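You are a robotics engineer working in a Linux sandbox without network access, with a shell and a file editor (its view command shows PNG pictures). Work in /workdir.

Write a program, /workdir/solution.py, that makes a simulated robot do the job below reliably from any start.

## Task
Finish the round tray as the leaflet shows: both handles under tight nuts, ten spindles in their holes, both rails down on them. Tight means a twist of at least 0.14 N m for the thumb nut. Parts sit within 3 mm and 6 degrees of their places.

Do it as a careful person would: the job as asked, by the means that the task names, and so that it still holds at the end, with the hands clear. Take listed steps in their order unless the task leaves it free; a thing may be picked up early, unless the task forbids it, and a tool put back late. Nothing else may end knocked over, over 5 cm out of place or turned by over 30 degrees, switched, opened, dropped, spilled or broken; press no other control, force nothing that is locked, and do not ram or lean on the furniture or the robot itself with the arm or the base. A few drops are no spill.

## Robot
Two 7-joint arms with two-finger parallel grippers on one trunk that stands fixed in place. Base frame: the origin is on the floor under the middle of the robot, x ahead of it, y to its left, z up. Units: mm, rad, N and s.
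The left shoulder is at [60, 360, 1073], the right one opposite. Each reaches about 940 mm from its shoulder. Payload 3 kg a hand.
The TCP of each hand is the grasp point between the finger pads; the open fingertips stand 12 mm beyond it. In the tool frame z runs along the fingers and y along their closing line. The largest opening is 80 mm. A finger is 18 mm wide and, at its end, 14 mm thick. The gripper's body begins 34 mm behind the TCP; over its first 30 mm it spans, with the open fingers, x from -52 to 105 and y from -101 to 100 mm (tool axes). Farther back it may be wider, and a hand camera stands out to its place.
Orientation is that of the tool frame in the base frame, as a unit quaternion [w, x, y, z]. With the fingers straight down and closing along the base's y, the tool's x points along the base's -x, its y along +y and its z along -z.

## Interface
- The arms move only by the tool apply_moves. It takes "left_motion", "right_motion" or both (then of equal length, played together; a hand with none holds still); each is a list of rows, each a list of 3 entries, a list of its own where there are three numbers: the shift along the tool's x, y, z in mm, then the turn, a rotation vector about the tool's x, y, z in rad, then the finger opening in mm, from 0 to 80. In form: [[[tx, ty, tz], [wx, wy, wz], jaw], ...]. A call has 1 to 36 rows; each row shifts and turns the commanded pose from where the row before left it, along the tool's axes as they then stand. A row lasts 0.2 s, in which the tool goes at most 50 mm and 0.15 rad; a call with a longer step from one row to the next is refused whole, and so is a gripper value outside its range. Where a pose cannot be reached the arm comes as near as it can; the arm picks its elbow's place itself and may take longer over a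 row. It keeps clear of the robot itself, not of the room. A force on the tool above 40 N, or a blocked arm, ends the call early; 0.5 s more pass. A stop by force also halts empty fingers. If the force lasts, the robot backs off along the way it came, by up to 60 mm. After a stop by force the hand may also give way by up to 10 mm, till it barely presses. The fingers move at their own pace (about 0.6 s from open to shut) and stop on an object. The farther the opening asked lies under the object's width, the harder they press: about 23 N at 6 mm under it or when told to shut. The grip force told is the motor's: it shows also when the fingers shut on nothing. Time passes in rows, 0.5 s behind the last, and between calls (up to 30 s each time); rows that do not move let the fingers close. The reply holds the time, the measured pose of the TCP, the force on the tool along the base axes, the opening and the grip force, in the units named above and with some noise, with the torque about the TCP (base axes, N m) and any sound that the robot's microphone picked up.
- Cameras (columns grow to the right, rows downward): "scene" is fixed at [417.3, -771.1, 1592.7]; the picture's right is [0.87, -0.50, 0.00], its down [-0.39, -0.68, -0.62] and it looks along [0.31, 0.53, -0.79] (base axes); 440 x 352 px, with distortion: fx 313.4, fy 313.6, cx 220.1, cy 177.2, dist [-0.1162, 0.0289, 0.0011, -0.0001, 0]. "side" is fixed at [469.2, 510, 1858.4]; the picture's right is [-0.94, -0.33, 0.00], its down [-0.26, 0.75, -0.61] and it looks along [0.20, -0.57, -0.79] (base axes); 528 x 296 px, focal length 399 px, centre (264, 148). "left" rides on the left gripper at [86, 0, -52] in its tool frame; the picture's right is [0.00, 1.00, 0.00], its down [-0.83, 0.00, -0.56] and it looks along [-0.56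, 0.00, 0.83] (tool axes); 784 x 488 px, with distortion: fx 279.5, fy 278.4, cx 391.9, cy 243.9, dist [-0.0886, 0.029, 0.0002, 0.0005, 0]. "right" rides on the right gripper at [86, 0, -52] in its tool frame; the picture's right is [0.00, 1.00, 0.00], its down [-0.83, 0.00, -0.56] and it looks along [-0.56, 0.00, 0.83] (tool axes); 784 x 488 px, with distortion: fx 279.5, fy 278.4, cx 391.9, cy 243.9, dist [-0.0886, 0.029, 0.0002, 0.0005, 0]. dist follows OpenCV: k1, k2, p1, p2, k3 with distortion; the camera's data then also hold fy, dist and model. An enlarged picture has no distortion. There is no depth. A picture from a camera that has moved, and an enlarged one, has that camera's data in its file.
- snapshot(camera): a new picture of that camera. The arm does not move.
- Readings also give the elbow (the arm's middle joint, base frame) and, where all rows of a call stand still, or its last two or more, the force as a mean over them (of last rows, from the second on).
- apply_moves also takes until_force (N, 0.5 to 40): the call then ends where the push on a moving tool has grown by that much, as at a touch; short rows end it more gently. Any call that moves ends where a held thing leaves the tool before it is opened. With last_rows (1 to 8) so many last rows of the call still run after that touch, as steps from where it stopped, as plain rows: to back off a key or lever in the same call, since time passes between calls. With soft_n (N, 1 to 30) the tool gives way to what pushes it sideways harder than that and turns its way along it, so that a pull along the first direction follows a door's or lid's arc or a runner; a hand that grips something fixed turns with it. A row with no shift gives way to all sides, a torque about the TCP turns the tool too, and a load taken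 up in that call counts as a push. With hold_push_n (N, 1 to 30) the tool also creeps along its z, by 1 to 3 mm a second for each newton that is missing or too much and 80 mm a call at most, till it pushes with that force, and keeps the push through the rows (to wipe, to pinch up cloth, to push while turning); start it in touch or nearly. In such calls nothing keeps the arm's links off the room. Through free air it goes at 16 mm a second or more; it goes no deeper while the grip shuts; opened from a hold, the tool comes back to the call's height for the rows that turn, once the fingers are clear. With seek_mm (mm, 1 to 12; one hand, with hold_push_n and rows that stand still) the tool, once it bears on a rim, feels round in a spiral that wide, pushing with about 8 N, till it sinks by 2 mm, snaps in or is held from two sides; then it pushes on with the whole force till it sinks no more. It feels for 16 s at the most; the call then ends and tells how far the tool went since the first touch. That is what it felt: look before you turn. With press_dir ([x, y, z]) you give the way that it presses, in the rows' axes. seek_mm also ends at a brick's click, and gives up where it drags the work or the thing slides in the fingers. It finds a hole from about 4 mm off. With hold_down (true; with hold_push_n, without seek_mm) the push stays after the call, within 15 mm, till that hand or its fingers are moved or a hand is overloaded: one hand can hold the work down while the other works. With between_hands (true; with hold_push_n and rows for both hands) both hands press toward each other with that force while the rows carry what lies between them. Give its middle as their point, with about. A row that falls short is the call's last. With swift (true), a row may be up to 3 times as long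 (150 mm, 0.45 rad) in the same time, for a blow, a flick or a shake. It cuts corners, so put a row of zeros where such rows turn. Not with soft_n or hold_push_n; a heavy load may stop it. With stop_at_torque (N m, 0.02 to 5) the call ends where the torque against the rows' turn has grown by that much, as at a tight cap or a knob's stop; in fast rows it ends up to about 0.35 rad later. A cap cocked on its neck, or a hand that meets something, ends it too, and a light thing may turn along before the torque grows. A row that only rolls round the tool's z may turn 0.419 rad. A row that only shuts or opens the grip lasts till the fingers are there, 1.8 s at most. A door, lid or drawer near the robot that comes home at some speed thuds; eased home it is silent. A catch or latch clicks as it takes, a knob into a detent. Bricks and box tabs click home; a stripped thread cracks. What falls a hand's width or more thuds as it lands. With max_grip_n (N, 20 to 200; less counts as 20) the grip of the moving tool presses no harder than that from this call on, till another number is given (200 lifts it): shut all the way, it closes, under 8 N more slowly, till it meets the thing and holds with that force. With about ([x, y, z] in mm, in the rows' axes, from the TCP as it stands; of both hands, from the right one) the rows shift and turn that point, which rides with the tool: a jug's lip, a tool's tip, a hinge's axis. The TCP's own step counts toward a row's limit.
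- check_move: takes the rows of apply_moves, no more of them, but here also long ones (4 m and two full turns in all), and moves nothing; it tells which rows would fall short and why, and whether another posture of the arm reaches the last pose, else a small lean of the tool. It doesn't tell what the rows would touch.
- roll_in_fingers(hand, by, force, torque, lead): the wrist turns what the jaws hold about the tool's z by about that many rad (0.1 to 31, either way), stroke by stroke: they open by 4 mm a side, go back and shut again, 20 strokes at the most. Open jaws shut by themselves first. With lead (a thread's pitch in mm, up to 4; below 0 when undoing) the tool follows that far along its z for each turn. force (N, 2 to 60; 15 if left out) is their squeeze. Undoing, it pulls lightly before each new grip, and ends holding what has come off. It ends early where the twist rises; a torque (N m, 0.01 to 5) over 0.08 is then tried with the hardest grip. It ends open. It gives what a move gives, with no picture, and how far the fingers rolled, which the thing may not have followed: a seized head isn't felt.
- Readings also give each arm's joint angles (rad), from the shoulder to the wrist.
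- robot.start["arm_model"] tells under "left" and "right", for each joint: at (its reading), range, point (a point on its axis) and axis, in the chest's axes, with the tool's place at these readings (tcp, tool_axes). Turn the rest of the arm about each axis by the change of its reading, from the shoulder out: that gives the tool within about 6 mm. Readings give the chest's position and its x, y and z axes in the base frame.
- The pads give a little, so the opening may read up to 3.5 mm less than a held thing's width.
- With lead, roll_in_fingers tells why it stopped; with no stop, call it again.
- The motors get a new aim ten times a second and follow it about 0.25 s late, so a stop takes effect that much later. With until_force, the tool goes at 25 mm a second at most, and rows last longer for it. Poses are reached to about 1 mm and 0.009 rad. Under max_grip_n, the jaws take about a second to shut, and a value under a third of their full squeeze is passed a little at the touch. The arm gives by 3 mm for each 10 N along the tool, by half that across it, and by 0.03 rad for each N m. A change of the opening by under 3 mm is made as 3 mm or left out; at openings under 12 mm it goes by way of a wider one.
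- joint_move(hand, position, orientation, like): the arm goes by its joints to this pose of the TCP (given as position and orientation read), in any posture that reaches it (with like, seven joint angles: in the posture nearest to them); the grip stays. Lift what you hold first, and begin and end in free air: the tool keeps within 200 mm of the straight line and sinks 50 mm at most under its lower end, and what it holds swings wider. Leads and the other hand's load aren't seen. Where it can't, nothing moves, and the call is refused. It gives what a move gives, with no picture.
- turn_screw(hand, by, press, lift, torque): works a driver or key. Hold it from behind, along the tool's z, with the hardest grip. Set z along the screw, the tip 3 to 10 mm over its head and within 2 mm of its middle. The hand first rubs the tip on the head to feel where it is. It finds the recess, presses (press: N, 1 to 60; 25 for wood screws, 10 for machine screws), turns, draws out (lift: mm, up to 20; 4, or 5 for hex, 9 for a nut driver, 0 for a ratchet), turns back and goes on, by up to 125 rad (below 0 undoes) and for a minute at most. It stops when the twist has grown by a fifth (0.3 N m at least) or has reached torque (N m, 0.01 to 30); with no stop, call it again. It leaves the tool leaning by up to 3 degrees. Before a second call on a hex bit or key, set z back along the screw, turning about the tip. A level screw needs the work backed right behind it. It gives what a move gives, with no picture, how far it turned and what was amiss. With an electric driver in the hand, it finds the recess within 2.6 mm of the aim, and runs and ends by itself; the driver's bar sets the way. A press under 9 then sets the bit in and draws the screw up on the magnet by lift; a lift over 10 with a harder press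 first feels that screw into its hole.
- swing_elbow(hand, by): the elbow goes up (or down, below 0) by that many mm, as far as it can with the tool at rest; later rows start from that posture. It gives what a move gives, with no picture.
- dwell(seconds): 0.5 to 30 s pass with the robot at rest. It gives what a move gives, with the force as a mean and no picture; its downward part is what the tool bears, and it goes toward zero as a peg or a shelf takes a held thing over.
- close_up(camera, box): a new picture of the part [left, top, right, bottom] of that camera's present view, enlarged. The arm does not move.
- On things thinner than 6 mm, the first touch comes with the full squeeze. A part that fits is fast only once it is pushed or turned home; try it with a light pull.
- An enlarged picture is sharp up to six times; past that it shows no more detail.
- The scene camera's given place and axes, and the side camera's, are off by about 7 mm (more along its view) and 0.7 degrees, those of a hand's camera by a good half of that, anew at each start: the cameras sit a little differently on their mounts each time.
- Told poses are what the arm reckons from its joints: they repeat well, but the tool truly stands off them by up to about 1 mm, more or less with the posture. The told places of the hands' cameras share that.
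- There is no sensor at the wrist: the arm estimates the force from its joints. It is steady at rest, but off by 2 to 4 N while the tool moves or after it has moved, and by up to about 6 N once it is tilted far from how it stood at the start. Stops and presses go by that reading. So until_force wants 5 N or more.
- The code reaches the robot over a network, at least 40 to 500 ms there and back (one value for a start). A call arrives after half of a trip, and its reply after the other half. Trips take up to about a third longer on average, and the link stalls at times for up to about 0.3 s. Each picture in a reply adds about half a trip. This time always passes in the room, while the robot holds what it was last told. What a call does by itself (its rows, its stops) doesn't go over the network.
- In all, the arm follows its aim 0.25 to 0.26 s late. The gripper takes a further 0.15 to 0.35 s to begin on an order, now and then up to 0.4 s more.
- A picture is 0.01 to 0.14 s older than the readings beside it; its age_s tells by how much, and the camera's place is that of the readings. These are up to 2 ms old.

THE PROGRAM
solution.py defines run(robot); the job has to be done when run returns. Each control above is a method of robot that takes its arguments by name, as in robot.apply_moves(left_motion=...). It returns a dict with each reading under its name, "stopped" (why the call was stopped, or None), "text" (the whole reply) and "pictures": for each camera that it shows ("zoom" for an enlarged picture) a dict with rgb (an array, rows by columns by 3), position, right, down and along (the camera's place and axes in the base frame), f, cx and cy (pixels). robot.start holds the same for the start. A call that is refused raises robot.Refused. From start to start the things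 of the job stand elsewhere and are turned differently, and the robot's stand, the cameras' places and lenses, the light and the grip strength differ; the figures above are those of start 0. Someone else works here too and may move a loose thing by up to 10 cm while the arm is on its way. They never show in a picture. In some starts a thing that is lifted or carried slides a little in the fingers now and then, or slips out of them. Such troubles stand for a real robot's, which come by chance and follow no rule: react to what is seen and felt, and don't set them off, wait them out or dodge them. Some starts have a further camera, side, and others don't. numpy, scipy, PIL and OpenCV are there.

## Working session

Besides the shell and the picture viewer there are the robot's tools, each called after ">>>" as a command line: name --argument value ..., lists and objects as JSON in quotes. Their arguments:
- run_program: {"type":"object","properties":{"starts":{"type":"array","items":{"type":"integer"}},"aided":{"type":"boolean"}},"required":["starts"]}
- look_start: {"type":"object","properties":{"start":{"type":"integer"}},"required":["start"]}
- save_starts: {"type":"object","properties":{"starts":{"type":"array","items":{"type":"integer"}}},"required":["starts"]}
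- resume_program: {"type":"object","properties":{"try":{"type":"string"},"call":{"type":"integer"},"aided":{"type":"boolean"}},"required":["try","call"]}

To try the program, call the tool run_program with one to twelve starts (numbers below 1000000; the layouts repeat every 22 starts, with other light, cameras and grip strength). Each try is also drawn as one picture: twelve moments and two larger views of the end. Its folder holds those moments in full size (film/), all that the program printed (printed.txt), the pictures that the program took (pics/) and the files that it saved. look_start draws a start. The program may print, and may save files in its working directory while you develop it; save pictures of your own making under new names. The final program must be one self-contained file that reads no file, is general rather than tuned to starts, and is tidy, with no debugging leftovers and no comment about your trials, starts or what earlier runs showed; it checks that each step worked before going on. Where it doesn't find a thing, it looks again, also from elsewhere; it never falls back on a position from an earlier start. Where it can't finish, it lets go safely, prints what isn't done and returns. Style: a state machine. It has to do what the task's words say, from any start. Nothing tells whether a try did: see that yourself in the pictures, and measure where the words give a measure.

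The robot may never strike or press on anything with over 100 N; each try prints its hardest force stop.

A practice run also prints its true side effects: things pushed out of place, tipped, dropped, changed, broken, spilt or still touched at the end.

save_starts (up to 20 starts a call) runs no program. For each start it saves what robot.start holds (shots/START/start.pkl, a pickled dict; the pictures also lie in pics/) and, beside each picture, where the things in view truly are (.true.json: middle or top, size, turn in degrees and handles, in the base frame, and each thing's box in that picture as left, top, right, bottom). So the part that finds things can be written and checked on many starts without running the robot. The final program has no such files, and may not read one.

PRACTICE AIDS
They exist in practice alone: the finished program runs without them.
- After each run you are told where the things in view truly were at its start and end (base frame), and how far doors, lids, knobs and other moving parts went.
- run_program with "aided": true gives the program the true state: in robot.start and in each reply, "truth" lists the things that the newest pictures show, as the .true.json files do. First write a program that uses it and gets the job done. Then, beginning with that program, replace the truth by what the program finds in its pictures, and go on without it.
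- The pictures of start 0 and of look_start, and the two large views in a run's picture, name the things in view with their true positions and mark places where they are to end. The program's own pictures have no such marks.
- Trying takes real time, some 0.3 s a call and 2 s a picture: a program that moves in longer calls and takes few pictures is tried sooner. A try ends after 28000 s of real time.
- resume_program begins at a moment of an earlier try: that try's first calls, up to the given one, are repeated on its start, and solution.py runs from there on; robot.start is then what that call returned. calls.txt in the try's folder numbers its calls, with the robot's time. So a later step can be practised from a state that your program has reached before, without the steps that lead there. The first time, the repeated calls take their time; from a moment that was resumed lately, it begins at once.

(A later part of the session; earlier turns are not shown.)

```bash
cd /workdir; cat dev/src/5_job.py
```

```text
# ---------------------------------------------------------------- the job

class State(Enum):
    PARK_LEFT = auto()
    FIND_TRAY = auto()
    CALIBRATE = auto()
    CHOOSE = auto()
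    SEARCH = auto()
    SLIDE_TRAY = auto()
    PICK = auto()
    SLIDE_HOLDER = auto()
    LIFT = auto()
    SET_DOWN = auto()
    PLACE = auto()
    CHECK = auto()
    RUN_DOWN = auto()
    TIGHTEN = auto()
    INSPECT = auto()
    LEAVE = auto()


LOOKOUTS = [(620, -300), (560, 0), (560, -600), (420, -300)]
STATIONS = [(-70, 280), (-20, -300), (0, 0), (0, 150), (0, -150), (-60, -500), (-140, 400)]
SPOTS = [(0, 0, 0), (50, 0, 0), (0, 50, 0), (0, -50, 0), (-50, 0, 0), (-100, 0, 0)]
DETOURS = [(-110, -65, 0), (0, -65, 0)]
MOST_TRIES, MOST_STEPS = 10, 600
RAIL_GAP, STROKE = 0.9, 0.72
FALL = PITCH * STROKE / np.pi


class Job:
    """Each state is a method that does one step, checks it, and returns the next state."""

    def __init__(self, robot):
        self.robot, self.arm = robot, Arm(robot, 'right')
        self.mount = np.zeros(6)
        self.tray = self.home = None
        self.seats, self.loose = leaflet(), []
        self.holder = self.board = np.zeros((0, 3))
        self.seat = self.part = self.plan = self.hold = None
        self.leads, self.misses, self.searches = [], [], 0
        self.tray_slid, self.holder_slid = np.zeros(3), np.zeros(3)
        self.shift = self.anchor = None
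        self.slides = self.detour = self.inspections = 0

    def run(self):
        state, steps = State.PARK_LEFT, 0
        try:
            while state is not State.LEAVE and steps < MOST_STEPS:
                state, steps = getattr(self, state.name.lower())(), steps + 1
        except self.robot.Refused as refusal:
            print(f'The robot refused a call: {refusal}')
        self.leave()

    # ---- what is known

    @property
    def table(self):
        return self.tray[2, 3] - TRAY_HEIGHT

    def seated(self, but=None):
        return [Part(seat.kind, self.tray @ seat.place) for seat in self.seats if seat.filled and seat is not but]

    def loose_of(self, kind):
        return [part for part in self.loose if part.kind is kind]

    def racked(self):
        """The spindles that stand in their holder."""
        return [part for part in self.loose_of(SPINDLE)
                if abs(part.pose[2, 2]) > 0.99 and abs(part.at[2] - self.table - HOLDER - 17) < 4]

    def on_tray(self, part):
        return norm((part.pose - self.tray)[:2, 3]) < TRAY_RADIUS and part.at[2] > self.tray[2, 3] - 8

    def missing(self, kind):
        return sum(seat.kind is kind and not seat.filled for seat in self.seats) - len(self.loose_of(kind))

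    def tray_shape(self, rims, kinds):
        """The tray with all that is seated on it, of which only the given kinds count as its outline."""
        return Shape([(carry(seat.place, cloud), tone if seat.kind in kinds else None)
                      for seat in self.seats if seat.filled for cloud, tone in seat.kind.shape.solids], rims)

    def others(self, where):
        """The solids of the parts round the one at this pose."""
        return [cloud for part in self.loose + self.seated() if 8 < norm(part.at - where[:3, 3]) < 260
                for cloud in part.kind.shape.clouds(part.pose)]

    def hiders(self, where):
        """What may hide a part at this pose."""
        board = carry(self.tray, np.vstack([ring(TRAY_RADIUS, z, 64) for z in (0, -12)]))
        return self.others(where) + ([board] if norm((where - self.tray)[:2, 3]) > TRAY_RADIUS else [])

    def obstacles(self, but):
        """Points on the tops of the tray and the boards, and on all parts but one."""
        clouds = [carry(self.tray, ring(radius, 0, int(radius * 1.2))) for radius in np.arange(5, TRAY_RADIUS + 1, 5)]
        clouds += [self.holder, self.board]
        for part in self.loose + self.seated():
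            clouds += part.kind.held.clouds(part.pose) if norm(part.at - but.at) > 8 else []
        points = np.vstack(clouds)
        return points[np.unique((points / 2.5).round(), axis=0, return_index=True)[1]]

    # ---- looking

    def look(self):
        return View(self.robot.snapshot(camera='right')['pictures']['right'], self.mount, self.arm.width)

    def look_closer(self, view, point, half):
        """An enlarged picture of so many mm round a point, from where the view was taken."""
        size = np.array(view.rgb.shape[1::-1])
        reach = np.clip(half * view.focal[0] / view.depth(point), 42, size[1] / 2 - 1) * size / size[1]
        middle = np.clip(view.project(point), reach, size - reach)
        box = [int(edge) for edge in (*(middle - reach), *(middle + reach))]
        return View(self.robot.close_up(camera='right', box=box)['pictures']['zoom'], self.mount, self.arm.width)

    def look_round(self, point, half=None):
        """Four views from over a point, or from as near to it as the arm reaches; enlarged, if half is given."""
        way = point[:2] - SHOULDER[:2]
        spot = [*(SHOULDER[:2] + way * np.clip(norm(way), 480, 770) / norm(way)), self.tray[2, 3] + 190]
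        yaws = bearing(spot) + np.pi / 2 * np.arange(-1, 3)
        views = []
        for yaw in yaws if yaw_and_lean(self.arm.aim)[0] < yaws.mean() else yaws[::-1]:
            self.travel(tool_at(spot, yaw), jaw=80 if self.hold is None else None)
            view = self.look()
            views.append(view if half is None else self.look_closer(view, point, half))
        return views

    def in_hand(self, view):
        return [] if self.hold is None else self.part.kind.held.clouds(view.tool @ self.hold)

    def seek_tray(self, views, middle, levels):
        """The tray's pose, roughly, from its pale rim and the dark of its holes and of what is seated on it."""
        cuts = Cuts(views, white, middle, 420, 4)
        rims = np.array([np.mean([ramp(cuts.mean_at([inner]) - cuts.mean_at([outer]), 0.02, 0.1)
                                  for inner, outer in zip(ring(155, z, 60), ring(165, z, 60))], axis=0)
                         for z in levels])
        level, *spot = np.unravel_index(rims.argmax(), rims.shape)
        if rims.max() < 0.55:
            return None
        marks = [(*hole, 0) for hole in HOLES] + [cloud.mean(0) for cloud, _ in self.tray_shape([], ()).solids]
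        turns = [flat(*cuts.grid[tuple(spot)], levels[level], yaw) for yaw in every(1, 180) - np.pi / 2]
        places = np.array([carry(frame, marks) for frame in turns])
        spots = [cv2.GaussianBlur(dark(view.rgb).astype(np.float32), (0, 0), 4) for view in views]
        return turns[sum(sample(image, view.project(places)).sum(1) for image, view in zip(spots, views)).argmax()]

    def follow_tray(self, views, reach=3.0):
        """Fits the tray where it was last seen. Tells whether it is still there."""
        hiders = self.in_hand(views[0]) + [cloud for part in self.loose for cloud in part.kind.shape.clouds(part.pose)]
        guess = flat(*self.tray[:2, 3], self.home[2, 3], heading(self.tray))
        found, whole = fit(views, self.tray_shape(TRAY_HOLES + TRAY_EDGE, [SPINDLE]), guess,
                           (reach, reach, 1.2, 0, 0, reach / 150), reach, hiders)
        _, marks = fit(views, self.tray_shape(TRAY_HOLES, [SPINDLE]), found, np.zeros(6), 1.0, hiders)
        there = whole > 0.7 and marks > 0.55
        if there:
            self.tray = found
        return there

    def best_turn(self, views, tray):
        """The holes of a row are evenly spaced, so that a fit may be out by some holes. This sets it right."""
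        shape = self.tray_shape(TRAY_HOLES, [SPINDLE])
        return max((tray @ flat(0, 0, 0, angle) for angle in sorted(ROW, key=abs)),
                   key=lambda where: fit(views, shape, where, np.zeros(6), 1.0)[1])

    def follow_hole(self, view):
        """Sets the tray's place by the hole that is to be filled, since the spindles round it may lean."""
        hole = self.tray @ flat(*self.seat.place[:2, 3], 0)
        found, share = fit([view], ONE_HOLE, hole, (1.5, 1.5, 0, 0, 0, 0), 2.0, self.in_hand(view) + self.others(hole))
        if share > 0.8:
            self.tray = flat(*(found - hole)[:3, 3]) @ self.tray

    def refind_tray(self):
        last = self.tray
        for aside in ((0, 0, 0), (-90, 0, 0), (0, 120, 0), (0, -120, 0)):
            views = self.look_round(last[:3, 3] + aside)
            for self.tray in (self.seek_tray(views, last[:3, 3], [last[2, 3]]), last):
                if self.tray is not None and self.follow_tray(views, 7.0):
                    self.tray = self.best_turn(views, self.tray)
                    if self.follow_tray(views):
                        return True
        return False

    def refit(self, views, kind, guess, spread=(3, 3, 0.7, 0, 0, 0.05), doubt=1.0):
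        """The best fit of a part near a guess, after its share."""
        hiders, best = self.hiders(guess), (0.0, guess)
        for reach in (4.0, 2.0, 7.0):
            found, share = fit(views, kind.shape, guess, spread, reach, hiders)
            best = (share, found) if share > best[0] else best
            if not kind.sure - doubt < best[0] < kind.sure + 0.12:
                break
        return best

    def follow_part(self, views, part, doubt=0.2):
        """Fits a part where it was last seen. Tells whether it is still there."""
        share, found = self.refit(views, part.kind, part.pose)
        if share > part.kind.sure - doubt:
            part.pose = found
        return share > part.kind.sure - doubt

    def follow_hold(self, views):
        """Fits the held part, which may have slid or pivoted between the fingers."""
        tool, kind = views[0].tool, self.part.kind
        guess, hiders = tool @ self.hold, self.others(tool @ self.hold)
        about = flat(*tool[:3, 3], yaw_and_lean(tool)[0])
        forth, down, roll, pitch = kind.wobble
        starts = [(0, 0, tilt, (forth, 0.6, down, roll, pitch, 0.008), 2.5) for tilt in (0, 0.13, -0.13, 0.26, -0.26)]
        starts += [(ahead, drop, 0, (3, 1, 3, 2 * roll, 0.12, 0.04), 4.0)
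                   for ahead in (0, 5, -5) for drop in (0, 3, 6, 10, 14, 18, -5)]
        best, share = guess, 0.0
        for ahead, drop, tilt, spread, reach in starts:
            start = about @ nudge([ahead, 0, -drop, 0, tilt, 0]) @ inv(about) @ guess
            found, other = fit(views, kind.held, start, spread, reach, hiders, about)
            if other > share + 0.05:
                best, share = found, other
            if share > kind.sure + 0.14:
                break
        if share > kind.sure - 0.15:
            self.hold = inv(tool) @ best
        return share > kind.sure - 0.15

    def look_at_hold(self):
        views = [self.look()]
        if self.part.kind in (NUT, SPINDLE):
            views.append(self.look_closer(views[0], carry(views[0].tool, (0, 0, 12)), 30))
        return views

    def sits(self, views, seat):
        """Whether the views show a part in the seat."""
        goal = self.tray @ seat.place
        share, found = self.refit(views, seat.kind, goal, (1, 1, 2, 0.04, 0.04, 0.01))
        miss = offset(goal, found)
        return bool(share > seat.kind.sure - 0.15 and norm(miss[:3]) < 2.4 and norm(miss[3:5]) < 0.09)

    def review(self, views):
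        """Notes which spindles and rails are in their seats. A rail over an empty seat has to come off again."""
        for row in (self.seats[6:12], self.seats[12:]):
            for seat in row[:-1]:
                seat.filled = seat.done = self.sits(views, seat)
            row[-1].filled = row[-1].done = all(seat.filled for seat in row) and self.sits(views, row[-1])

    def is_new(self, kind, where, apart):
        return all(norm(part.at - where[:3, 3]) > apart for part in self.loose + self.seated() if part.kind is kind)

    def find(self, views, kind, middle):
        """Looks for missing parts of a kind that stand as they were laid out, but not where the tool has missed."""
        cuts = Cuts(views, kind.tint, middle, 300, 2.5)
        rest, turns, levels = kind.rest
        matches = [match for level in levels
                   for match in cuts.matches(kind.stencils(rest, turns, [self.table + level]), 0.48, kind.apart)]
        for guess, _ in sorted(matches, key=lambda match: -match[1])[:40]:
            missed = any(norm((miss - guess)[:2, 3]) < kind.apart for miss in self.misses)
            buried = norm((guess - self.tray)[:2, 3]) < TRAY_RADIUS and kind.bottom(guess) < self.tray[2, 3] - 15
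            if self.missing(kind) > 0 and self.is_new(kind, guess, kind.apart) and not (missed or buried):
                share, found = self.refit(views, kind, guess, doubt=0.2)
                if share > kind.sure and self.is_new(kind, found, kind.apart / 2):
                    self.loose.append(Part(kind, found))

    def fit_fallen(self, views, kind, guess):
        """The best fit of a part that may lie any way near a guess, after its share."""
        middle, hiders, fits = kind.middle(guess), self.hiders(guess), []
        if kind is NUT:
            rests = [flat(0, 0, 0, yaw) @ rest for rest, turns, _ in kind.tumbles for yaw in turns]
            starts, sway = [flat(*middle - kind.middle(rest)) @ rest for rest in rests], 0.0
        else:
            starts, sway = [swung(guess, way, middle) for way in [(0, 0, 0), *ring(0.35, 0, 4)]], 0.3
        for start in starts:
            rough, _ = fit(views, kind.shape, start, (5, 5, 6, sway, sway, 0.15), 7.0, hiders, flat(*middle))
            found, share = fit(views, kind.shape, rough, (3, 3, 3, sway / 3, sway / 3, 0.1), 3.0, hiders, flat(*middle))
            # Only its height tells whether a nut stands on its foot or on its head.
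            afloat = abs(kind.bottom(found) - self.table - np.array(LEVELS)).min() if kind is NUT else 0
            fits.append((share - 0.025 * min(afloat, 3.5) - 0.001 * len(fits), share, found))
        _, share, found = max(fits, key=lambda result: result[0])
        if kind in (NUT, SPINDLE):
            found = flat(*found[:3, 3], np.arctan2(found[1, 2], found[0, 2])) @ tipped(0, tilt(found), 0)
        return share, found

    def find_fallen(self, views, kind, middle):
        """Looks for missing parts of a kind that lie anyhow, and looks closely at the likeliest places."""
        known = [cloud for part in self.loose + self.seated() for cloud in part.kind.shape.clouds(part.pose)]
        cuts = Cuts(views, kind.tint, middle, 300, 2.5, known)
        matches = [match for rest, turns, levels in kind.tumbles for match in islice(
            cuts.matches(kind.stencils(rest, turns, self.table + np.array(levels)), 0.25, kind.apart), 12)]
        guesses = [guess for guess, _ in sorted(matches, key=lambda match: -match[1]) if self.is_new(kind, guess, 12)]
        fits = [self.fit_fallen(views, kind, guess) for guess in guesses[:10]]
        fits = [(share, found) for share, found in fits
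                if share > kind.sure - 0.2 and cuts.shows(carry(found, kind.within)) > 0.45]
        examined = []
< truncated lines 286-488 >
... for part in self.loose:
            if part.kind is not kind and self.on_tray(part) and len(self.board):
                yield part, self.planner(part).staging(self.board.mean(0) + np.array(SPOTS[:5]) * 1.3)
        parts = [part for part in self.loose_of(kind) if part not in racked]
        blocking = [part for part in parts if norm((part.pose - self.tray @ seat.place)[:2, 3]) < 20]
        parts.sort(key=lambda part: (abs(part.pose[2, 2]) > 0.99, norm((part.at - SHOULDER)[:2])))
        for part in blocking or parts:
            planner = self.planner(part)
            yield part, planner.seating(kind.grips, self.tray, [seat])
            if kind is SPINDLE:
                for row in (self.seats[6:12], self.seats[12:]):
                    yield part, planner.seating(kind.rescues, self.tray, [hole for hole in row[:-1] if not hole.filled])
            yield part, planner.staging(carry(self.tray, SPOTS[::-1] if kind in (HANDLE, NUT) else SPOTS))
        for part, self.shift in self.from_holder(racked) if racked and not blocking else ():
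            yield part, self.planner(part).seating(kind.grips, self.tray, [seat])

    def from_holder(self, racked):
        """The spindles of the holder, best first, each with the way that the holder is to be drawn by it.

        The holder is drawn within reach by the first of its spindles and pushed back by the last, both near its
        middle."""
        if self.anchor is None:
            self.anchor = np.mean([part.at for part in racked], axis=0) - (35, 0, 0)
        racked.sort(key=lambda part: norm(part.at - self.anchor))
        shift = self.holder_shift(racked)
        farthest = sorted(racked[1:], key=lambda part: -norm((part.at - SHOULDER)[:2]))
        drawing = [] if shift is None else [(part, shift) for part in racked]
        return drawing + [(part, None) for part in farthest + racked[:1]]

    def holder_shift(self, racked):
        spare = min(SHOULDER[0] + np.sqrt(max(845 ** 2 - (part.at[1] - SHOULDER[1]) ** 2, 0)) - part.at[0]
                    for part in racked)
        if len(racked) == 1 and self.holder_slid[0] < -20:
            return np.array([min(-self.holder_slid[0], spare), -self.holder_slid[1], 0]) if spare > 5 else None
        way = min(12 - spare, self.anchor[0] - SHOULDER[0] - 560)
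        return np.array([-way, 0, 0]) if spare < -8 and way > 12 else None

    def tray_shift(self):
        """The far seats are out of reach till the tray is drawn nearer; afterwards it goes back."""
        if self.slides >= 14 or not all(seat.done for seat in self.seats[:4]):
            return None
        if self.detour:
            way = DETOURS[self.detour - 1] - self.tray_slid
            return way if norm(way) > 20 else None
        if all(seat.done for seat in self.seats if seat.place[0, 3] > 0):
            return -self.tray_slid if norm(self.tray_slid) > 20 else None
        excess = max(norm((carry(self.tray, (*hole, 0)) - SHOULDER)[:2]) for hole in HOLES) - 780
        return np.array([-excess - 16, 0, 0]) if excess > 0 else None

    def slide_tray(self):
        """Draws the tray by the handle whose pull turns it the straighter."""
        self.slides += 1
        handles = [part for part in self.seated() if part.kind is HANDLE]
        turning = np.sign(self.shift[0]) * (heading(self.tray) - heading(self.home) + 0.01)
        handles.sort(key=lambda part: -turning * part.at[1])
        before = self.tray[:3, 3]
        held = any(self.adopt(handle, self.planner(handle).holding()) for handle in handles) and self.take_hold()
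        if held:
            self.tray = flat(*self.draw(1)) @ self.tray
            self.let_go()
            self.arm.move(raised(self.arm.aim, 30), step=8)
        if not self.refind_tray():
            return State.LEAVE
        if held:
            self.tray_slid += (self.tray[:3, 3] - before) * (1, 1, 0)
        self.leads += [part.at for part in self.loose if norm((part.at - before)[:2]) < TRAY_RADIUS + 20][:1]
        return State.CHOOSE

    def pick(self):
        if self.seat.kind is NUT:
            self.seat.place[2, 3], self.seat.bias = NUT_SET_ON, None
        if not self.take_hold():
            return self.lose(self.part.at)
        return State.LIFT if self.shift is None else State.SLIDE_HOLDER

    def slide_holder(self):
        """Draws the holder by the spindle in hand, which is then lifted out of it."""
        way = self.draw(3.5)
        self.holder, self.holder_slid, self.anchor = self.holder + way, self.holder_slid + way, self.anchor + way
        for part in self.racked():
            part.pose = flat(*way) @ part.pose
        if len(self.racked()) > 1:
            self.leads.append(self.anchor + (35, 0, 0))
        return State.LIFT

    def lift(self):
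        """Lifts the part, after drawing it out from under the tray's rim if it lies there."""
        self.loose.remove(self.part)
        points = np.vstack(self.part.kind.held.clouds(self.part.pose)) - self.tray[:3, 3]
        covered = TRAY_RADIUS + 8 - norm(points[points[:, 2] < -15, :2], axis=1).min(initial=np.inf)
        if covered > 0:
            outward = points.mean(0) * (1, 1, 0)
            self.arm.move(flat(*covered * outward / norm(outward) + 2 * UP) @ self.arm.aim, step=3, until_force=10)
        if not (self.arm.move(raised(self.arm.aim, 15), step=3) and self.holding()):
            return self.lose(self.part.at)
        return State.SET_DOWN if self.plan.seat is None else State.PLACE

    def set_down(self):
        """Sets the held part down on a free spot, from where it is taken anew."""
        goal, cleared = self.plan.goal @ inv(self.hold), self.on_tray(self.part)
        if not (self.travel(goal) and self.holding()):
            return self.lose(self.arm.tool[:3, 3])
        if self.lower(raised(goal, 5)):
            self.arm.move(raised(goal, -3), step=0.5, until_force=5)
        self.let_go()
        self.arm.move(backed(self.arm.aim, 25), step=5)
        self.leads += [self.plan.goal[:3, 3]] + ([self.tray[:3, 3]] if cleared and self.part.kind is RAIL else [])
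        self.detour = self.searches = 0
        return State.CHOOSE

    def seat_pose(self, height=0.0):
        """Where the tool is when the held part stands so high over its seat."""
        return raised(self.tray @ self.seat.place @ self.plan.goal @ inv(self.hold), height)

    def place(self):
        """Brings the held part over its seat, sets it in and lets go."""
        for attempt in range(4):
            if not (self.travel(self.seat_pose()) and self.holding()):
                break
            views = self.look_at_hold()
            self.follow_hold(views)
            if not self.follow_tray(views[:1], 4.0):
                if not self.refind_tray():
                    return State.LEAVE
            elif self.insert(confirmed=attempt > 0):
                self.let_go()
                return State.CHECK
            if not self.holding():
                break
        return State.LEAVE if self.holding() else self.lose(self.arm.tool[:3, 3])

    def insert(self, confirmed):
        """Aims anew and lowers the part, a little aside if it has caught before. Tells whether it is down.

        It must be felt to bear on its seat, as a spindle that falls the last millimetre may bounce out. Only a rail is
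        let go just over its seat: pressed, it can make the spindles spring away."""
        arm, kind = self.arm, self.seat.kind
        for aside in ((0, 0), (0, 0), (1.2, 0), (-1.2, 0), (0, 1), (0, -1)):
            if not (self.lower(self.seat_pose(kind.entry + 12), rest=3) and self.holding()):
                return False
            views = self.look_at_hold()
            # From low down little may show of the tray; then a second look from above has to do.
            if not (self.follow_hold(views) and (self.follow_tray(views[:1], 2.0) or confirmed)):
                return False
            if kind is SPINDLE:
                self.follow_hole(views[0])
            beside = flat(*carry(flat(0, 0, 0, yaw_and_lean(arm.aim)[0]), (*aside, 0)))
            free = (self.lower(beside @ self.seat_pose(kind.entry + 3), step=4)
                    and arm.move(beside @ self.seat_pose(2), step=1.2, until_force=5 if kind is RAIL else 7))
            if free and kind is RAIL:
                arm.move(beside @ self.seat_pose(RAIL_GAP), step=0.6, rest=1, until_force=5)
            elif free:
                arm.move(raised(arm.aim, -7), step=0.4, until_force=5)
            touching = bool(arm.stopped) or kind is RAIL
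            if not (self.holding() and self.follow_hold(self.look_at_hold())):
                return False
            left = (arm.tool - self.seat_pose())[2, 3]
            if left < 2.2 and touching:
                return True
            arm.move(raised(arm.tool, kind.entry + 3 - left), step=2)
            if kind is NUT and abs(left - kind.entry) < 3:
                # How high it has caught tells better than its size how far it is from the camera.
                sight = self.hold[:3, 3] - CAMERA[:3, 3]
                self.hold = flat(*sight * (left - kind.entry) / sight[2]) @ self.hold
        return False

    def check(self):
        seat = self.seat
        self.arm.move(raised(self.arm.aim, 20), step=5)
        self.arm.move(raised(self.arm.aim, 25), step=15, rest=3)
        seat.filled = True
        views = [self.look()]
        if not (self.follow_tray(views) and self.sits(views, seat)):
            seat.filled = self.refind_tray() and self.sits(self.look_round(self.tray[:3, 3]), seat)
        if not seat.filled:
            return self.lose(self.tray[:3, 3])
        if seat in self.seats[12:] and not self.seats[11].done:
            # A spindle that could only be raised in a hole of the later row goes on from there.
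            seat.filled = False
            self.loose.append(Part(SPINDLE, self.tray @ seat.place))
        seat.done, seat.tries, self.searches, self.detour = seat.filled and seat.kind is not NUT, 0, 0, 0
        return State.CHOOSE

    def over_nut(self, height, roll):
        return tool_at(carry(self.tray, (*self.seat.place[:2, 3], height)), heading(self.tray) + roll)

    def measure_nut(self):
        """Looks at the nut from over it, and notes how high it stands. Tells whether it was seen."""
        seat, arm = self.seat, self.arm
        over = self.over_nut(62, STROKE)
        if norm((arm.tool - over)[:2, 3]) > 10:
            self.travel(over, jaw=NUT_JAW)
        elif arm.tool[2, 3] < over[2, 3] - 20:
            arm.move(raised(arm.aim, 22), step=8)
        if not arm.move(over, step=10, jaw=NUT_JAW, rest=3, until_force=10):
            return False
        views = [self.look()]
        if not self.follow_tray(views):
            return False
        views.append(self.look_closer(views[0], carry(self.tray @ seat.place, (0, 0, 10)), 25))
        share, found = self.refit(views, NUT, self.tray @ seat.place, (0.3, 0.3, 4, 0, 0, 0))
        if share < NUT.sure - 0.13:
            return False
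        height = found[2, 3] - self.tray[2, 3]
        seat.bias = height - NUT_SET_ON if seat.bias is None else seat.bias
        seat.place[2, 3] = height - seat.bias
        return True

    def straddle_nut(self):
        """Sets the open fingers round the nut, at the start of a stroke. Tells whether the tray is as expected."""
        goal = self.over_nut(max(self.seat.place[2, 3] + 17, 21), STROKE)
        return self.arm.move(goal, step=5, jaw=27, rest=2, until_force=10) and self.follow_tray([self.look()])

    def run_down(self):
        """Spins the nut till it is nearly home, in strokes short enough to miss the handle's bow."""
        seat = self.seat
        seat.tries += 1
        if not self.measure_nut():
            if not self.refind_tray():
                return State.LEAVE
            seat.filled = self.sits(self.look_round(self.tray[:3, 3]), seat)
            return State.CHOOSE
        strokes = int((seat.place[2, 3] - NUT_DOWN - 0.45) / FALL)
        if strokes < 3:
            return State.TIGHTEN
        roll = np.array([0, 0, 0, 0, 0, STROKE / 2])
        stroke, jaws = [0 * roll, *[roll] * 4, 0 * roll, *[-roll] * 4], [0] * 5 + [27] * 5
        for count in map(len, np.array_split(range(strokes), -(-strokes // 3))):
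            if not (self.straddle_nut() and self.arm.play(stroke * count, jaws * count)):
                break
            seat.place[2, 3] -= count * FALL
        return State.CHOOSE

    def tighten(self):
        """Turns the nut home till its twist is felt, and then on with a firm grip."""
        seat, arm = self.seat, self.arm
        for _ in range(7):
            if not self.straddle_nut():
                return State.CHOOSE
            arm.read(self.robot.roll_in_fingers(hand='right', by=2 * STROKE, lead=PITCH, torque=NUT_TWIST))
            arm.jaw, seat.place[2, 3] = NUT_JAW, max(seat.place[2, 3] - FALL, NUT_DOWN)
            if 'torque' in (arm.stopped or ''):
                break
        wrung = self.wring() and self.wring()
        seat.done = wrung and self.measure_nut() and bool(seat.place[2, 3] < NUT_DOWN + 0.8)
        return State.CHOOSE

    def wring(self):
        """Turns the nut in short steps till the fingers slide over it or the tray begins to turn along."""
        arm = self.arm
        held = self.straddle_nut() and arm.set_jaw(0, max_grip_n=30) and abs(arm.width - NUT_WIDTH) < 2
        before = heading(self.tray)
        for _ in range(4 if held else 0):
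            if not (arm.play([np.array([0, 0, 0, 0, 0, 0.22])], [0]) and self.follow_tray([self.look()], 4.0)
                    and abs(heading(self.tray) - before) < 0.04):
                break
        arm.set_jaw(NUT_JAW, max_grip_n=200)
        return bool(held)

    def inspect(self):
        """Looks at the finished tray from all sides, and takes up again whatever is not in its seat."""
        self.inspections += 1
        views = self.look_round(self.tray[:3, 3])
        if not self.follow_tray(views) and self.refind_tray():
            views = self.look_round(self.tray[:3, 3])
        self.review(views)
        if all(seat.done for seat in self.seats) or self.inspections > 2:
            for seat in self.seats[:6]:
                seat.done = self.sits(views, seat)
            return State.LEAVE
        self.leads.append(self.tray[:3, 3])
        return State.CHOOSE

    def leave(self):
        """Sets down what is still held, takes the hand clear and tells what is left to do."""
        if self.hold is not None:
            self.travel(self.part.pose @ inv(self.hold))
            self.arm.move(self.part.pose @ inv(self.hold), step=3, until_force=7)
            self.let_go()
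        if self.tray is not None:
            self.travel(tool_at(SHOULDER + (440, 0, -50), 0))
        undone = [seat.name for seat in self.seats if not seat.done]
        print('Not done: ' + ', '.join(undone) + '.' if undone else 'The tray is finished.')


def run(robot):
    Job(robot).run()
```

```bash
cd /workdir; sed -n 284,490p dev/src/5_job.py
```

```text
                if share > kind.sure - 0.2 and cuts.shows(carry(found, kind.within)) > 0.45]
        examined = []
        for _, guess in sorted(fits, key=lambda result: -result[0]):
            point = kind.middle(guess)
            if self.missing(kind) > 0 and len(examined) < 4 and all(norm(point - at) > kind.apart for at in examined):
                examined.append(point)
                reach = norm(np.vstack(kind.held.clouds(guess)) - point, axis=1).max() + 12
                share, found = self.fit_fallen(self.look_round(point, reach), kind, guess)
                if share > kind.sure - (0.2 if kind in (NUT, SPINDLE) else 0.05) and self.is_new(kind, found, 12):
                    self.loose.append(Part(kind, found))

    def find_cocked(self, views, seat):
        """Looks for a part that hangs askew on its seat."""
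        kind, goal = seat.kind, self.tray @ seat.place
        corners = np.vstack(kind.shape.clouds(goal))
        foot = flat(*goal[:2, 3], corners[:, 2].min())
        tilt = min(10 / norm(corners[:, :2] - goal[:2, 3], axis=1).max(), 0.3)
        tilts = [(0, 0, 0), *ring(tilt, 0, 8)]
        guesses = [foot @ pose(turn(way), (0, 0, kind.entry * lift)) @ inv(foot) @ goal
                   for way in tilts for lift in (0.2, 0.7)]
        fits = [fit(views, kind.shape, guess, (2, 2, 3, tilt / 2, tilt / 2, 0.02), 4.0, self.hiders(goal))
                for guess in guesses]
        found, share = max(fits, key=lambda result: result[1])
        if share > kind.sure:
            self.loose.append(Part(kind, found))

    # ---- moving

    def cruising(self, tool, top):
        """The pose, raised till the hand and what it holds pass over the height top."""
        held = [] if self.hold is None else self.part.kind.held.clouds(tool @ self.hold)
        bottom = min([lowest(tool, self.arm.jaw)] + [cloud[:, 2].min() for cloud in held])
        return raised(tool, max(top + 18 - bottom, 0))

    def travel(self, goal, jaw=None):
        """Goes up, and then over the goal. A part is carried no higher than its way needs."""
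        top = self.tray[2, 3] + 76
        if self.hold is not None:
            way = np.linspace(self.arm.aim[:2, 3], goal[:2, 3], 20)
            points = self.obstacles(self.part)
            top = points[norm(points[:, None, :2] - way, axis=2).min(1) < 135, 2].max(initial=top - 76 + STUD_HEIGHT)
        over = self.cruising(self.arm.aim, top)
        if over[2, 3] > self.arm.aim[2, 3] + 3 and not self.arm.move(over, step=18):
            return False
        path = [self.cruising(tool, top) for tool in between(over, self.cruising(goal, top), 30)]
        return self.arm.move(*path, jaw=jaw, rest=3)

    def lower(self, goal, step=5.0, rest=2):
        return self.arm.move(goal, step=step, rest=rest, until_force=10)

    def holding(self):
        return abs(self.arm.width - self.plan.grip.width) < 3.0

    def take_hold(self):
        """Looks twice on the way down to the chosen part, and shuts the fingers on it. Tells whether they hold it."""
        part, grip, arm = self.part, self.plan.grip, self.arm
        if (self.travel(part.pose @ grip.tool, jaw=grip.jaw) and self.follow_part([self.look()], part)
                and self.lower(backed(part.pose @ grip.tool, 30)) and self.follow_part([self.look()], part)
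                and self.lower(backed(part.pose @ grip.tool, 20), rest=0)
                and self.lower(part.pose @ grip.tool, step=4)):
            arm.set_jaw(0)
            if self.holding():
                self.hold = nudge(offset(arm.tool, part.pose @ grip.tool) * (1, 0, 1, 0, 1, 0)) @ inv(grip.tool)
                return True
            arm.set_jaw(grip.jaw)
        self.misses.append(part.pose @ grip.tool)
        return False

    def let_go(self):
        self.arm.move(self.arm.tool, rest=1)
        self.arm.set_jaw(min(max(self.plan.grip.jaw, self.arm.width + 8), 80))
        self.hold = None

    def lose(self, where):
        """Gives up the chosen part and has it looked for again."""
        if self.hold is not None:
            self.let_go()
        self.loose = [part for part in self.loose if part is not self.part]
        self.leads.append(where)
        return State.SEARCH

    def draw(self, slack):
        """Draws what is held along the table, and backs off to take the load off it. Returns the way gone."""
        start = self.arm.tool[:3, 3]
        self.arm.move(flat(*self.shift) @ self.arm.aim, step=3, rest=2, until_force=22)
        self.arm.move(flat(*-slack * self.shift / norm(self.shift)) @ self.arm.tool, rest=1)
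        return (self.arm.tool[:3, 3] - start) * (1, 1, 0)

    def planner(self, part):
        push = 0.0 if self.shift is None else max(self.shift[0], 0)
        return Planner(part, self.obstacles(part), self.table, self.misses, push)

    def adopt(self, part, plan):
        """Makes a plan the current one, if it can be carried out."""
        if plan.grip is not None:
            self.part, self.plan, part.pose, self.seat = part, plan, plan.start, plan.seat or self.seat
        return plan.grip is not None

    # ---- the states

    def park_left(self):
        left = Arm(self.robot, 'left')
        left.move(pose(left.tool[:3, :3], SHOULDER * (1, -1, 1) + (340, 60, -20)))
        return State.FIND_TRAY

    def find_tray(self):
        height = SHOULDER[2] - 20
        for x, y in LOOKOUTS:
            views = []
            for aside in (-130, 130):
                self.arm.move(tool_at((x, y + aside, height), 0), rest=2)
                views.append(self.look())
            self.tray = self.seek_tray(views, (x + 130, y), height - np.arange(150, 420, 8))
            if self.tray is not None:
                return State.CALIBRATE
        return State.LEAVE

    def calibrate(self):
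        """Finds how the camera sits on the hand, from upright and leaning views of the tray."""
        views = self.look_round(self.tray[:3, 3])
        for spot, lean in (((-40, -40, 140), (0, -0.35)), ((-20, 0, 140), (0.4, 0)), ((-40, 40, 140), (0, 0.35))):
            self.arm.move(tool_at(self.tray[:3, 3] + spot, np.pi, lean), rest=3)
            views.append(self.look())
        rough = self.seek_tray(views[:4], self.tray[:3, 3], self.tray[2, 3] + np.arange(-24, 25, 4))
        found, share = self.tray if rough is None else rough, 0.0
        for reach in (12, 6, 2):
            found, share = fit(views, Shape(rims=TRAY_HOLES + TRAY_EDGE), found, (6, 6, 6, 0, 0, 0.04), reach,
                               play=(4, 4, 4, 0.01, 0.01, 0.01))
            found = self.best_turn(views, found)
        if share < 0.8:
            self.searches += 1
            return State.FIND_TRAY if self.searches < MOST_TRIES else State.LEAVE
        self.mount, self.tray, self.home, self.searches = views[0].mount, found, found, 0
        self.leads = [self.home[:3, 3] + (*station, 0) for station in STATIONS[:2]]
        return State.SEARCH

    def search(self):
        """Looks round each lead, and finds the parts there anew."""
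        while self.leads:
            views = self.look_round(self.leads.pop(0))
            middle = views[0].tool[:3, 3]
            aside = norm((middle - self.tray[:3, 3])[:2])
            if aside < 400 and not self.follow_tray(views) and not self.refind_tray():
                return State.LEAVE
            self.loose = [part for part in self.loose
                          if norm((part.at - middle)[:2]) > 240 or self.follow_part(views, part, 0.05)]
            if aside < 60 and self.seat is not None:
                self.review(views)
            for seat in self.seats if aside < 200 and self.seat is not None else ():
                if seat.kind is RAIL and not seat.filled and self.missing(RAIL) > 0:
                    self.find_cocked(views, seat)
            for kind in KINDS:
                if self.missing(kind) > 0 and (kind is not NUT or self.seat is None):
                    self.find(views, kind, middle)
            for kind in KINDS[::-1] if self.seat is not None else ():
                if self.missing(kind) > 0:
                    self.find_fallen(views, kind, middle)
        self.note_boards()
        return State.CHOOSE

    def note_boards(self):
        """The outlines of the spindles' holder and of the other board follow from the parts laid out on them."""
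        spindles, nuts = ([part.at for part in parts] for parts in (self.racked(), self.loose_of(NUT)))
        if len(spindles) > 7 and not len(self.holder):
            self.holder = np.vstack([board_under(spindles, (25, 30), self.table + HOLDER),
                                     board_under(spindles + nuts, (30, 35), self.table + BOARD)])
        others = self.loose_of(RAIL) + self.loose_of(HANDLE)
        if len(others) > 2 and not len(self.board):
            points = np.vstack([cloud for part in others for cloud in part.kind.shape.clouds(part.pose)])
            self.board = board_under(points, (30, 13), self.table + BOARD)

    def choose(self):
        """Decides on the next step."""
        seat = self.seat = next((seat for seat in self.seats if not seat.done), None) or self.seat
        if self.leads:
            return State.SEARCH
        self.shift = self.tray_shift()
        if self.shift is not None:
            return State.SLIDE_TRAY
        if seat.done:
            return State.INSPECT
        if seat.tries >= MOST_TRIES:
            return State.LEAVE
        if seat.filled:
            return State.RUN_DOWN
        if any(self.adopt(part, plan) for part, plan in self.plans(seat)):
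            seat.tries += 1
            return State.PICK
        if self.searches >= len(STATIONS):
            if self.detour == len(DETOURS) or not all(seat.done for seat in self.seats[:4]):
                return State.LEAVE
            # What is missing or cannot be taken may lie under the tray.
            self.detour, self.searches = self.detour + 1, 0
            return State.CHOOSE
        self.leads.append(self.home[:3, 3] + (*STATIONS[self.searches], 0))
        self.searches += 1
        return State.SEARCH

    def plans(self, seat):
        """Parts and plans that lead toward filling a seat, best first.

        What else lies on the tray is cleared away. A part that blocks the seat comes next, then one that has fallen.
        If that cannot be seated as it lies, it is set down on the tray, from where it can."""
        kind, racked = seat.kind, self.racked() if seat.kind is SPINDLE else []
        for part in self.loose:
            if part.kind is not kind and self.on_tray(part) and len(self.board):
                yield part, self.planner(part).staging(self.board.mean(0) + np.array(SPOTS[:5]) * 1.3)
```

```bash
cd /workdir; cat dev/src/3_parts.py dev/src/1_geometry.py
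```

```text
# ---------------------------------------------------------------- the kit

DARK, PALE = (-0.33, -0.34, -0.33), (0.33, 0.34, 0.33)
TEAL, BRASS, PIN = (-1.0, 0.4, 0.0), (0.35, 0.0, -1.0), (0.6, 0.0, -1.0)

# The tray's own frame lies in the middle of its top, with x toward the far row of holes.
TRAY_RADIUS, TRAY_HEIGHT, HOLE_RING, STUD_HEIGHT = 160.0, 39.5, 143.0, 16.0
ROW = np.radians([-40, -20, 0, 20, 40])
HOLES = [(side * HOLE_RING * np.cos(angle), side * HOLE_RING * np.sin(angle)) for side in (1, -1) for angle in ROW]
TRAY_HOLES = [(ring(4.25, 0, 24, hole), DARK) for hole in HOLES]
ONE_HOLE = Shape(rims=[(ring(4.25, 0, 24), DARK)])
TRAY_EDGE = [(ring(TRAY_RADIUS, 0, 200), PALE)]


def turned(profile, tone):
    return [(np.vstack([ring(*lower), ring(*upper)]), tone) for lower, upper in zip(profile, profile[1:])]


def spindle_shape(held):
    """About its middle, along z. Where it rests, its lower pin is in a hole and its upper one hardly shows."""
    def both_ends(profile, upper, lower):
        return turned(profile, upper), turned([(r, -z) for r, z in profile], lower)

    head, foot = both_ends([(8, 0), (7.7, 4.6), (5.0, 10.2), (8, 12), (8, 17)], TEAL, TEAL)
    upper_pin, lower_pin = both_ends([(4, 17), (4, 26.4), (2.85, 28)], PIN if held else None, None)
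    return Shape(head + foot + upper_pin + (lower_pin if held else []))


def handle_shape():
    """From the middle between its feet, along x."""
    solids = [(np.vstack([ring(10.9, z, 32, (side * x, 0)) for z in (0, 2.5) for x in (36, 59)]), DARK)
              for side in (1, -1)]
    path = [(34, 2.5, 0)] + [(15 + 19 * np.cos(a), 14.3 + 19 * np.sin(a), a) for a in np.linspace(0, np.pi / 2, 5)]
    path += [(-x, z, np.pi - a) for x, z, a in path[::-1]]
    hoops = [carry(pose(turn([0, -a, 0]), (x, 0, z)), ring(5, 0, 16)) for x, z, a in path]
    solids += [(np.vstack(pair), DARK) for pair in zip(hoops, hoops[1:])]
    return Shape(solids, [(ring(3.75, 2.5, 24, (side * 58, 0)), PALE) for side in (1, -1)])


def rail_shape():
    """From under its middle hole, with x out of the bend."""
    def at(angle, radius=HOLE_RING):
        return radius * np.cos(angle) - HOLE_RING, radius * np.sin(angle)

    angles = np.radians(np.linspace(-42, 42, 17))
    cuts = [np.array([(*at(a, HOLE_RING + w), z) for w in (-9.9, 9.9) for z in (0.7, 13.3)]) for a in angles]
    solids = [(np.vstack(pair), DARK) for pair in zip(cuts, cuts[1:])]
    solids += [(np.vstack([ring(9.9, z, 32, at(a)) for z in (0.7, 13.3)]), DARK) for a in angles[[0, -1]]]
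    return Shape(solids, [(ring(4.7, 13.5, 24, at(a)), DARK) for a in ROW])


def nut_shape():
    """From its underside, along z."""
    return Shape(turned([(7.3, 0), (7, 2), (7, 4.5), (10.2, 7.5), (10.2, 17.3), (7, 20), (1, 21)], BRASS))


def ramp(value, low, high):
    return np.clip((value - low) / (high - low), 0, 1)


def ratio(rgb, upper, lower):
    return np.log((rgb[..., upper] + 8) / (rgb[..., lower] + 8))


def white(rgb):
    return rgb[..., 2] / 255


def dark(rgb):
    green = cv2.GaussianBlur(rgb[..., 1], (0, 0), 1) + 1
    return ramp(green / cv2.morphologyEx(green, cv2.MORPH_CLOSE, np.ones((61, 61))), 0.8, 0.45)


def teal(rgb):
    return ramp(ratio(rgb, 1, 0), 0.0, 0.25) * ramp(ratio(rgb, 2, 1), -0.4, -0.25)


def brass(rgb):
    yellow = cv2.GaussianBlur(np.minimum(ratio(rgb, 0, 2), ratio(rgb, 1, 2)), (0, 0), 1)
    yellower = ramp(cv2.morphologyEx(yellow, cv2.MORPH_TOPHAT, np.ones((61, 61))), 0.2, 0.5)
    return cv2.morphologyEx(yellower, cv2.MORPH_CLOSE, np.ones((9, 9)))


def every(degrees, span=360):
    return np.radians(np.arange(0, span, degrees))


@dataclass(eq=False)
class Grip:
    tool: np.ndarray        # in the part's axes
    width: float            # the opening that is read when it holds
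    jaw: float              # the opening with which the part is approached and let go
    dislike: float


def pinches(middle, pitches, width, jaw, dislike=0.0, pad=(0, 0)):
    """Grips that pitch about the closing line of a tool's pose, and hold with that point (x, z) of the pads."""
    return [Grip(middle @ nudge([0, 0, 0, 0, pitch, 0]) @ flat(-pad[0], 0, -pad[1]), width, jaw, dislike)
            for pitch in pitches]


@dataclass(eq=False)
class Kind:
    name: str
    shape: Shape            # as it shows where it rests
    held: Shape             # as it shows in the air
    tint: object            # tells for each pixel how like the part's colour it is
    sure: float             # the share of its outline that must be borne out
    rest: tuple             # how it is laid out: a pose, the turns that differ, and the levels over the table
    tumbles: list           # the same for the ways in which it may lie after a fall
    apart: float            # the least distance between two of them
    alike: list             # the turns that leave it the same
    grips: list             # those for taking it as it is laid out
    rescues: list           # those for taking it after a fall
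    stances: list           # the tilts at which it may be set down, each with a slack
    entry: float            # how far over its seat it first meets it
    wobble: tuple           # how far it is apt to shift in the fingers, ahead and down, and to roll and pitch

    def __post_init__(self):
        self.clouds = [cloud for cloud, tone in self.shape.solids if tone is not None]
        self.within = np.array([cloud.mean(0) for cloud in self.clouds])

    def middle(self, where):
        points = np.vstack(self.held.clouds(where))
        return (points.min(0) + points.max(0)) / 2

    def bottom(self, where):
        return np.vstack(self.held.clouds(where))[:, 2].min()

    def stencils(self, rest, turns, levels):
        """For each turn and level: its pose, the middles of its solids, and points close round its footprint."""
        footprint = np.full((300, 300), 255, np.uint8)
        for cloud in self.clouds:
            corners = (carry(rest, cloud)[:, :2] + 150).round().astype(np.int32)
            cv2.fillConvexPoly(footprint, cv2.convexHull(corners), 0)
        grown = (cv2.distanceTransform(footprint, cv2.DIST_L2, 5) < 6).astype(np.uint8)
        border = cv2.findContours(grown, cv2.RETR_EXTERNAL, cv2.CHAIN_APPROX_NONE)[0][0][:, 0] - 150.0
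        border = border[::max(len(border) // 20, 8)]
        middles = carry(rest, self.within)
        nearest = norm(border[:, None] - middles[None, :, :2], axis=2).argmin(1)
        around = carry(inv(rest), np.column_stack([border, middles[nearest, 2]]))
        return [(flat(0, 0, level, yaw) @ rest, self.within, around) for level in levels for yaw in turns]


def tipped(about_x, about_y, height):
    return pose(turn([about_x, about_y, 0]), (0, 0, height))


BOARD, HOLDER = 9.0, 21.0
LEVELS, ANY_LEVEL = (0.0, BOARD, HOLDER, TRAY_HEIGHT), np.arange(0, 55, 7)
ROUND = [flat(0, 0, 0, yaw) for yaw in every(15)]
NUT_WIDTH, NUT_JAW = 19.3, 31.0
SLIGHT, STEEP = sorted(np.arange(-11, 12) * 0.06, key=abs), np.arange(-22, 23) * 0.08
ENDWISE, ACROSS = tipped(np.pi / 2, 0, 0), np.pi / 2 + np.arange(-3, 4) * 0.15

HANDLE = Kind(
    'handle', handle_shape(), handle_shape(), dark, sure=0.72, apart=25, entry=15,
    wobble=(1, 0.3, 0.04, 0.03), rest=(flat(0, 0, 0), every(5, 180), LEVELS),
    tumbles=[(lying, every(8), ANY_LEVEL)
             for lying in (flat(0, 0, 0), tipped(0, 0.45, 20), tipped(0.6, 0, 6), tipped(1.75, 0, 10.9))],
    alike=[flat(0, 0, 0), flat(0, 0, 0, np.pi)],
    grips=pinches(tool_at((0, 0, 26.5), 0), SLIGHT, 9.4, 26),
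    rescues=pinches(tool_at((0, 0, 19), np.pi / 2), STEEP[abs(STEEP) > 0.7], 77, 80, pad=(-5.5, 7.8))
    + [grip for roll in STEEP[::2]
       for grip in pinches(tool_at((0, 0, 33.3), 0, (0, roll)), (0, -0.3, 0.3), 9.4, 20, pad=(0, 10))],
    stances=[(0, 0.45), (1.75, 0.2)])
NUT = Kind(
    'nut', nut_shape(), nut_shape(), brass, sure=0.65, apart=18, entry=4.8, wobble=(1, 0.3, 0.005, 0.015),
    rest=(flat(0, 0, 0), [0], LEVELS),
    tumbles=[(flat(0, 0, 0), [0], LEVELS), (tipped(np.pi, 0, 21), [0], LEVELS),
             (tipped(np.pi / 2, 0, 10.2), every(30), LEVELS)],
    alike=ROUND,
    grips=pinches(tool_at((0, 0, 17), 0), SLIGHT, NUT_WIDTH, NUT_JAW),
    rescues=pinches(tool_at((0, 0, 14), 0), STEEP, NUT_WIDTH, NUT_JAW, pad=(-3, 8))
    + pinches(tool_at((0, 0, 12), 0), ACROSS, NUT_WIDTH, 27, 2.0, pad=(0, 9.5))
    + pinches(tool_at((0, 0, 9.5), 0), np.pi + np.arange(-6, 7) * 0.15, NUT_WIDTH, 27, 2.0, pad=(0, 9.5))
    + pinches(raised(ENDWISE, 10.5), [0], 20.3, NUT_JAW, pad=(0, 8)),
    stances=[(0, 0.27), (np.pi / 2, 0.25), (np.pi, 0.1)])
SPINDLE = Kind(
    'spindle', spindle_shape(False), spindle_shape(True), teal, sure=0.75, apart=15, entry=11,
    wobble=(2.5, 2.5, 0.005, 0.06), rest=(flat(0, 0, 17), [0], [HOLDER]),
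    tumbles=[(flat(0, 0, 17), [0], ANY_LEVEL), (tipped(np.pi / 2, 0, 8), every(15, 180), ANY_LEVEL)],
    alike=ROUND + [alike @ tipped(np.pi, 0, 0) for alike in ROUND],
    grips=pinches(tool_at((0, 0, 12), 0), SLIGHT, 15.1, 28),
    rescues=pinches(tool_at((0, 0, 10), 0), STEEP, 15.1, 28, pad=(-5.5, 7.8))
    + [grip for z in (0, 14) for grip in pinches(tool_at((0, 0, z), 0), ACROSS, 15.1, 24, 2.0, pad=(0, 9.5))]
    + pinches(ENDWISE, [0], 55.3, 66, 2.0, pad=(0, 7.8)),
    stances=[(np.pi / 2, 0.06)])
RAIL_GRIPS = [grip for a, side in product(np.radians([0, -10, 10, -20, 20]), (1, -1)) for grip in pinches(
    tool_at((HOLE_RING * (np.cos(a) - 1), HOLE_RING * np.sin(a), 15.5), a + side * np.pi / 2),
    SLIGHT, 20.2, 32, 2 * abs(a))]
RAIL = Kind(
    'rail', rail_shape(), rail_shape(), dark, sure=0.76, apart=22, entry=11, wobble=(1, 0.3, 0.007, 0.03),
    rest=(flat(0, 0, 0), every(4), LEVELS),
    tumbles=[(flat(0, 0, 0), every(6), np.arange(0, 92, 7))],
    alike=[flat(0, 0, 0)], grips=RAIL_GRIPS, rescues=[], stances=[(0, 0.06)])
KINDS = (HANDLE, NUT, SPINDLE, RAIL)

NUT_SET_ON, NUT_DOWN, PITCH, NUT_TWIST = 10.0, 4.0, 1.0, 0.145


@dataclass(eq=False)
class Part:
    kind: Kind
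    pose: np.ndarray

    @property
    def at(self):
        return self.pose[:3, 3]


@dataclass(eq=False)
class Seat:
    name: str
    kind: Kind
    place: np.ndarray       # in the tray's frame
    filled: bool = False
    done: bool = False
    tries: int = 0
    bias: float = None      # by how much the camera overrates the height of its nut


def board_under(points, margins, height):
    """Points on the top of an oblong board that stands out by two margins round some things, the long way first."""
    middle, size, degrees = cv2.minAreaRect(np.float32(points)[:, :2].copy())
    halves = np.array(size) / 2 + (margins if size[0] > size[1] else margins[::-1])
    top = block(*(np.linspace(-half, half, int(half / 2.5)) for half in halves), [height])
    return carry(flat(*middle, 0, np.radians(degrees)), top)


def leaflet():
    """The seats in the order in which the leaflet fills them."""
    sides = (('left', 122), ('right', -122))
    seats = [Seat(f'{side} handle', HANDLE, flat(0, y, 0)) for side, y in sides]
    seats += [Seat(f'{row} {side} nut', NUT, flat(x, y, NUT_SET_ON))
              for row, x in (('near', -58), ('far', 58)) for side, y in sides]
    for row, holes, yaw in (('far', HOLES[:5], 0), ('near', HOLES[5:], np.pi)):
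        seats += [Seat(f'{row} spindle {k + 1}', SPINDLE, flat(*hole, 17)) for k, hole in enumerate(holes)]
        seats.append(Seat(f'{row} rail', RAIL, flat(*holes[2], 34, yaw)))
    return seats


"""Finishes the round tray in the leaflet's order: handles, nuts, far spindles and rail, near spindles and rail.

The right arm does the work and sees with its hand camera; the left arm keeps out of the way.
Poses are 4 x 4 matrices in the base frame unless said otherwise. Units are mm, rad and N.
"""
from dataclasses import dataclass
from enum import Enum, auto
from functools import cache
from itertools import islice, product

import cv2
import numpy as np
from numpy.linalg import inv, norm
from scipy.spatial.transform import Rotation

# ---------------------------------------------------------------- geometry

SHOULDER = np.array([60.0, -360.0, 1073.0])
FINGERS_DOWN = np.diag([-1.0, 1.0, -1.0])
UP = np.array([0.0, 0.0, 1.0])


def turn(vector):
    return Rotation.from_rotvec(vector).as_matrix()


def pose(rotation, position=(0, 0, 0)):
    out = np.eye(4)
    out[:3, :3], out[:3, 3] = rotation, position
    return out


def flat(x, y, z, yaw=0.0):
    return pose(turn([0, 0, yaw]), (x, y, z))


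def nudge(six):
    """The pose given by a shift and a rotation vector."""
    return pose(turn(six[3:]), six[:3])


def offset(start, end):
    """The shift and the rotation vector that lead from one pose to another, in the axes of the first."""
    step = inv(start) @ end
    return np.concatenate([step[:3, 3], Rotation.from_matrix(step[:3, :3]).as_rotvec()])


def carry(frame, points):
    return np.asarray(points, float) @ frame[:3, :3].T + frame[:3, 3]


def raised(frame, height):
    return flat(0, 0, height) @ frame


def swung(frame, vector, point):
    """The pose, turned by a rotation vector about a point."""
    return pose(turn(vector), point) @ flat(*-point) @ frame


def tilt(frame):
    return np.arccos(np.clip(frame[2, 2], -1, 1))


def heading(frame):
    return np.arctan2(frame[1, 0], frame[0, 0])


def bearing(point):
    """The direction in which a point lies from the right shoulder."""
    return np.arctan2(point[1] - SHOULDER[1], point[0] - SHOULDER[0])


def tool_at(position, yaw, lean=(0, 0)):
    """Fingers down, turned by yaw, then leaning so that they point along the level vector lean."""
    return pose(turn([lean[1], -lean[0], 0]) @ turn([0, 0, yaw]) @ FINGERS_DOWN, position)


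def yaw_and_lean(tool):
    """The inverse of tool_at, with the yaw counted so that the wrist need not pass its stop."""
    along = tool[:3, 2]
    level = max(np.hypot(along[0], along[1]), 1e-9)
    lean = along[:2] / level * np.arctan2(level, -along[2])
    yaw = heading(turn([-lean[1], lean[0], 0]) @ tool[:3, :3] @ FINGERS_DOWN)
    stop = bearing(tool[:3, 3]) - 2.3
    return stop + (yaw - stop) % (2 * np.pi), lean


def between(start, end, step):
    """The poses of the tool on the straight way from one to another, a row apart."""
    first, last = (np.hstack([frame[:3, 3], *yaw_and_lean(frame)]) for frame in (start, end))
    way = last - first
    count = int(np.ceil(max(norm(way[:3]) / step, (abs(way[3]) + norm(way[4:])) / 0.13, 1) - 1e-6))
    return [tool_at(at[:3], at[3], at[4:]) for at in np.linspace(first, last, count + 1)[1:]]


def backed(tool, distance):
    """The tool, drawn back as steeply as it can be without moving along its closing line."""
    way = UP - tool[2, 1] * tool[:3, 1]
    return flat(*distance * way / norm(way)) @ tool


def ring(radius, z=0.0, count=32, centre=(0, 0)):
    angles = np.arange(count) * 2 * np.pi / count
    return np.column_stack([centre[0] + radius * np.cos(angles), centre[1] + radius * np.sin(angles),
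                            np.full(count, float(z))])


def block(xs, ys, zs):
    return np.array(list(product(xs, ys, zs)), float)
```

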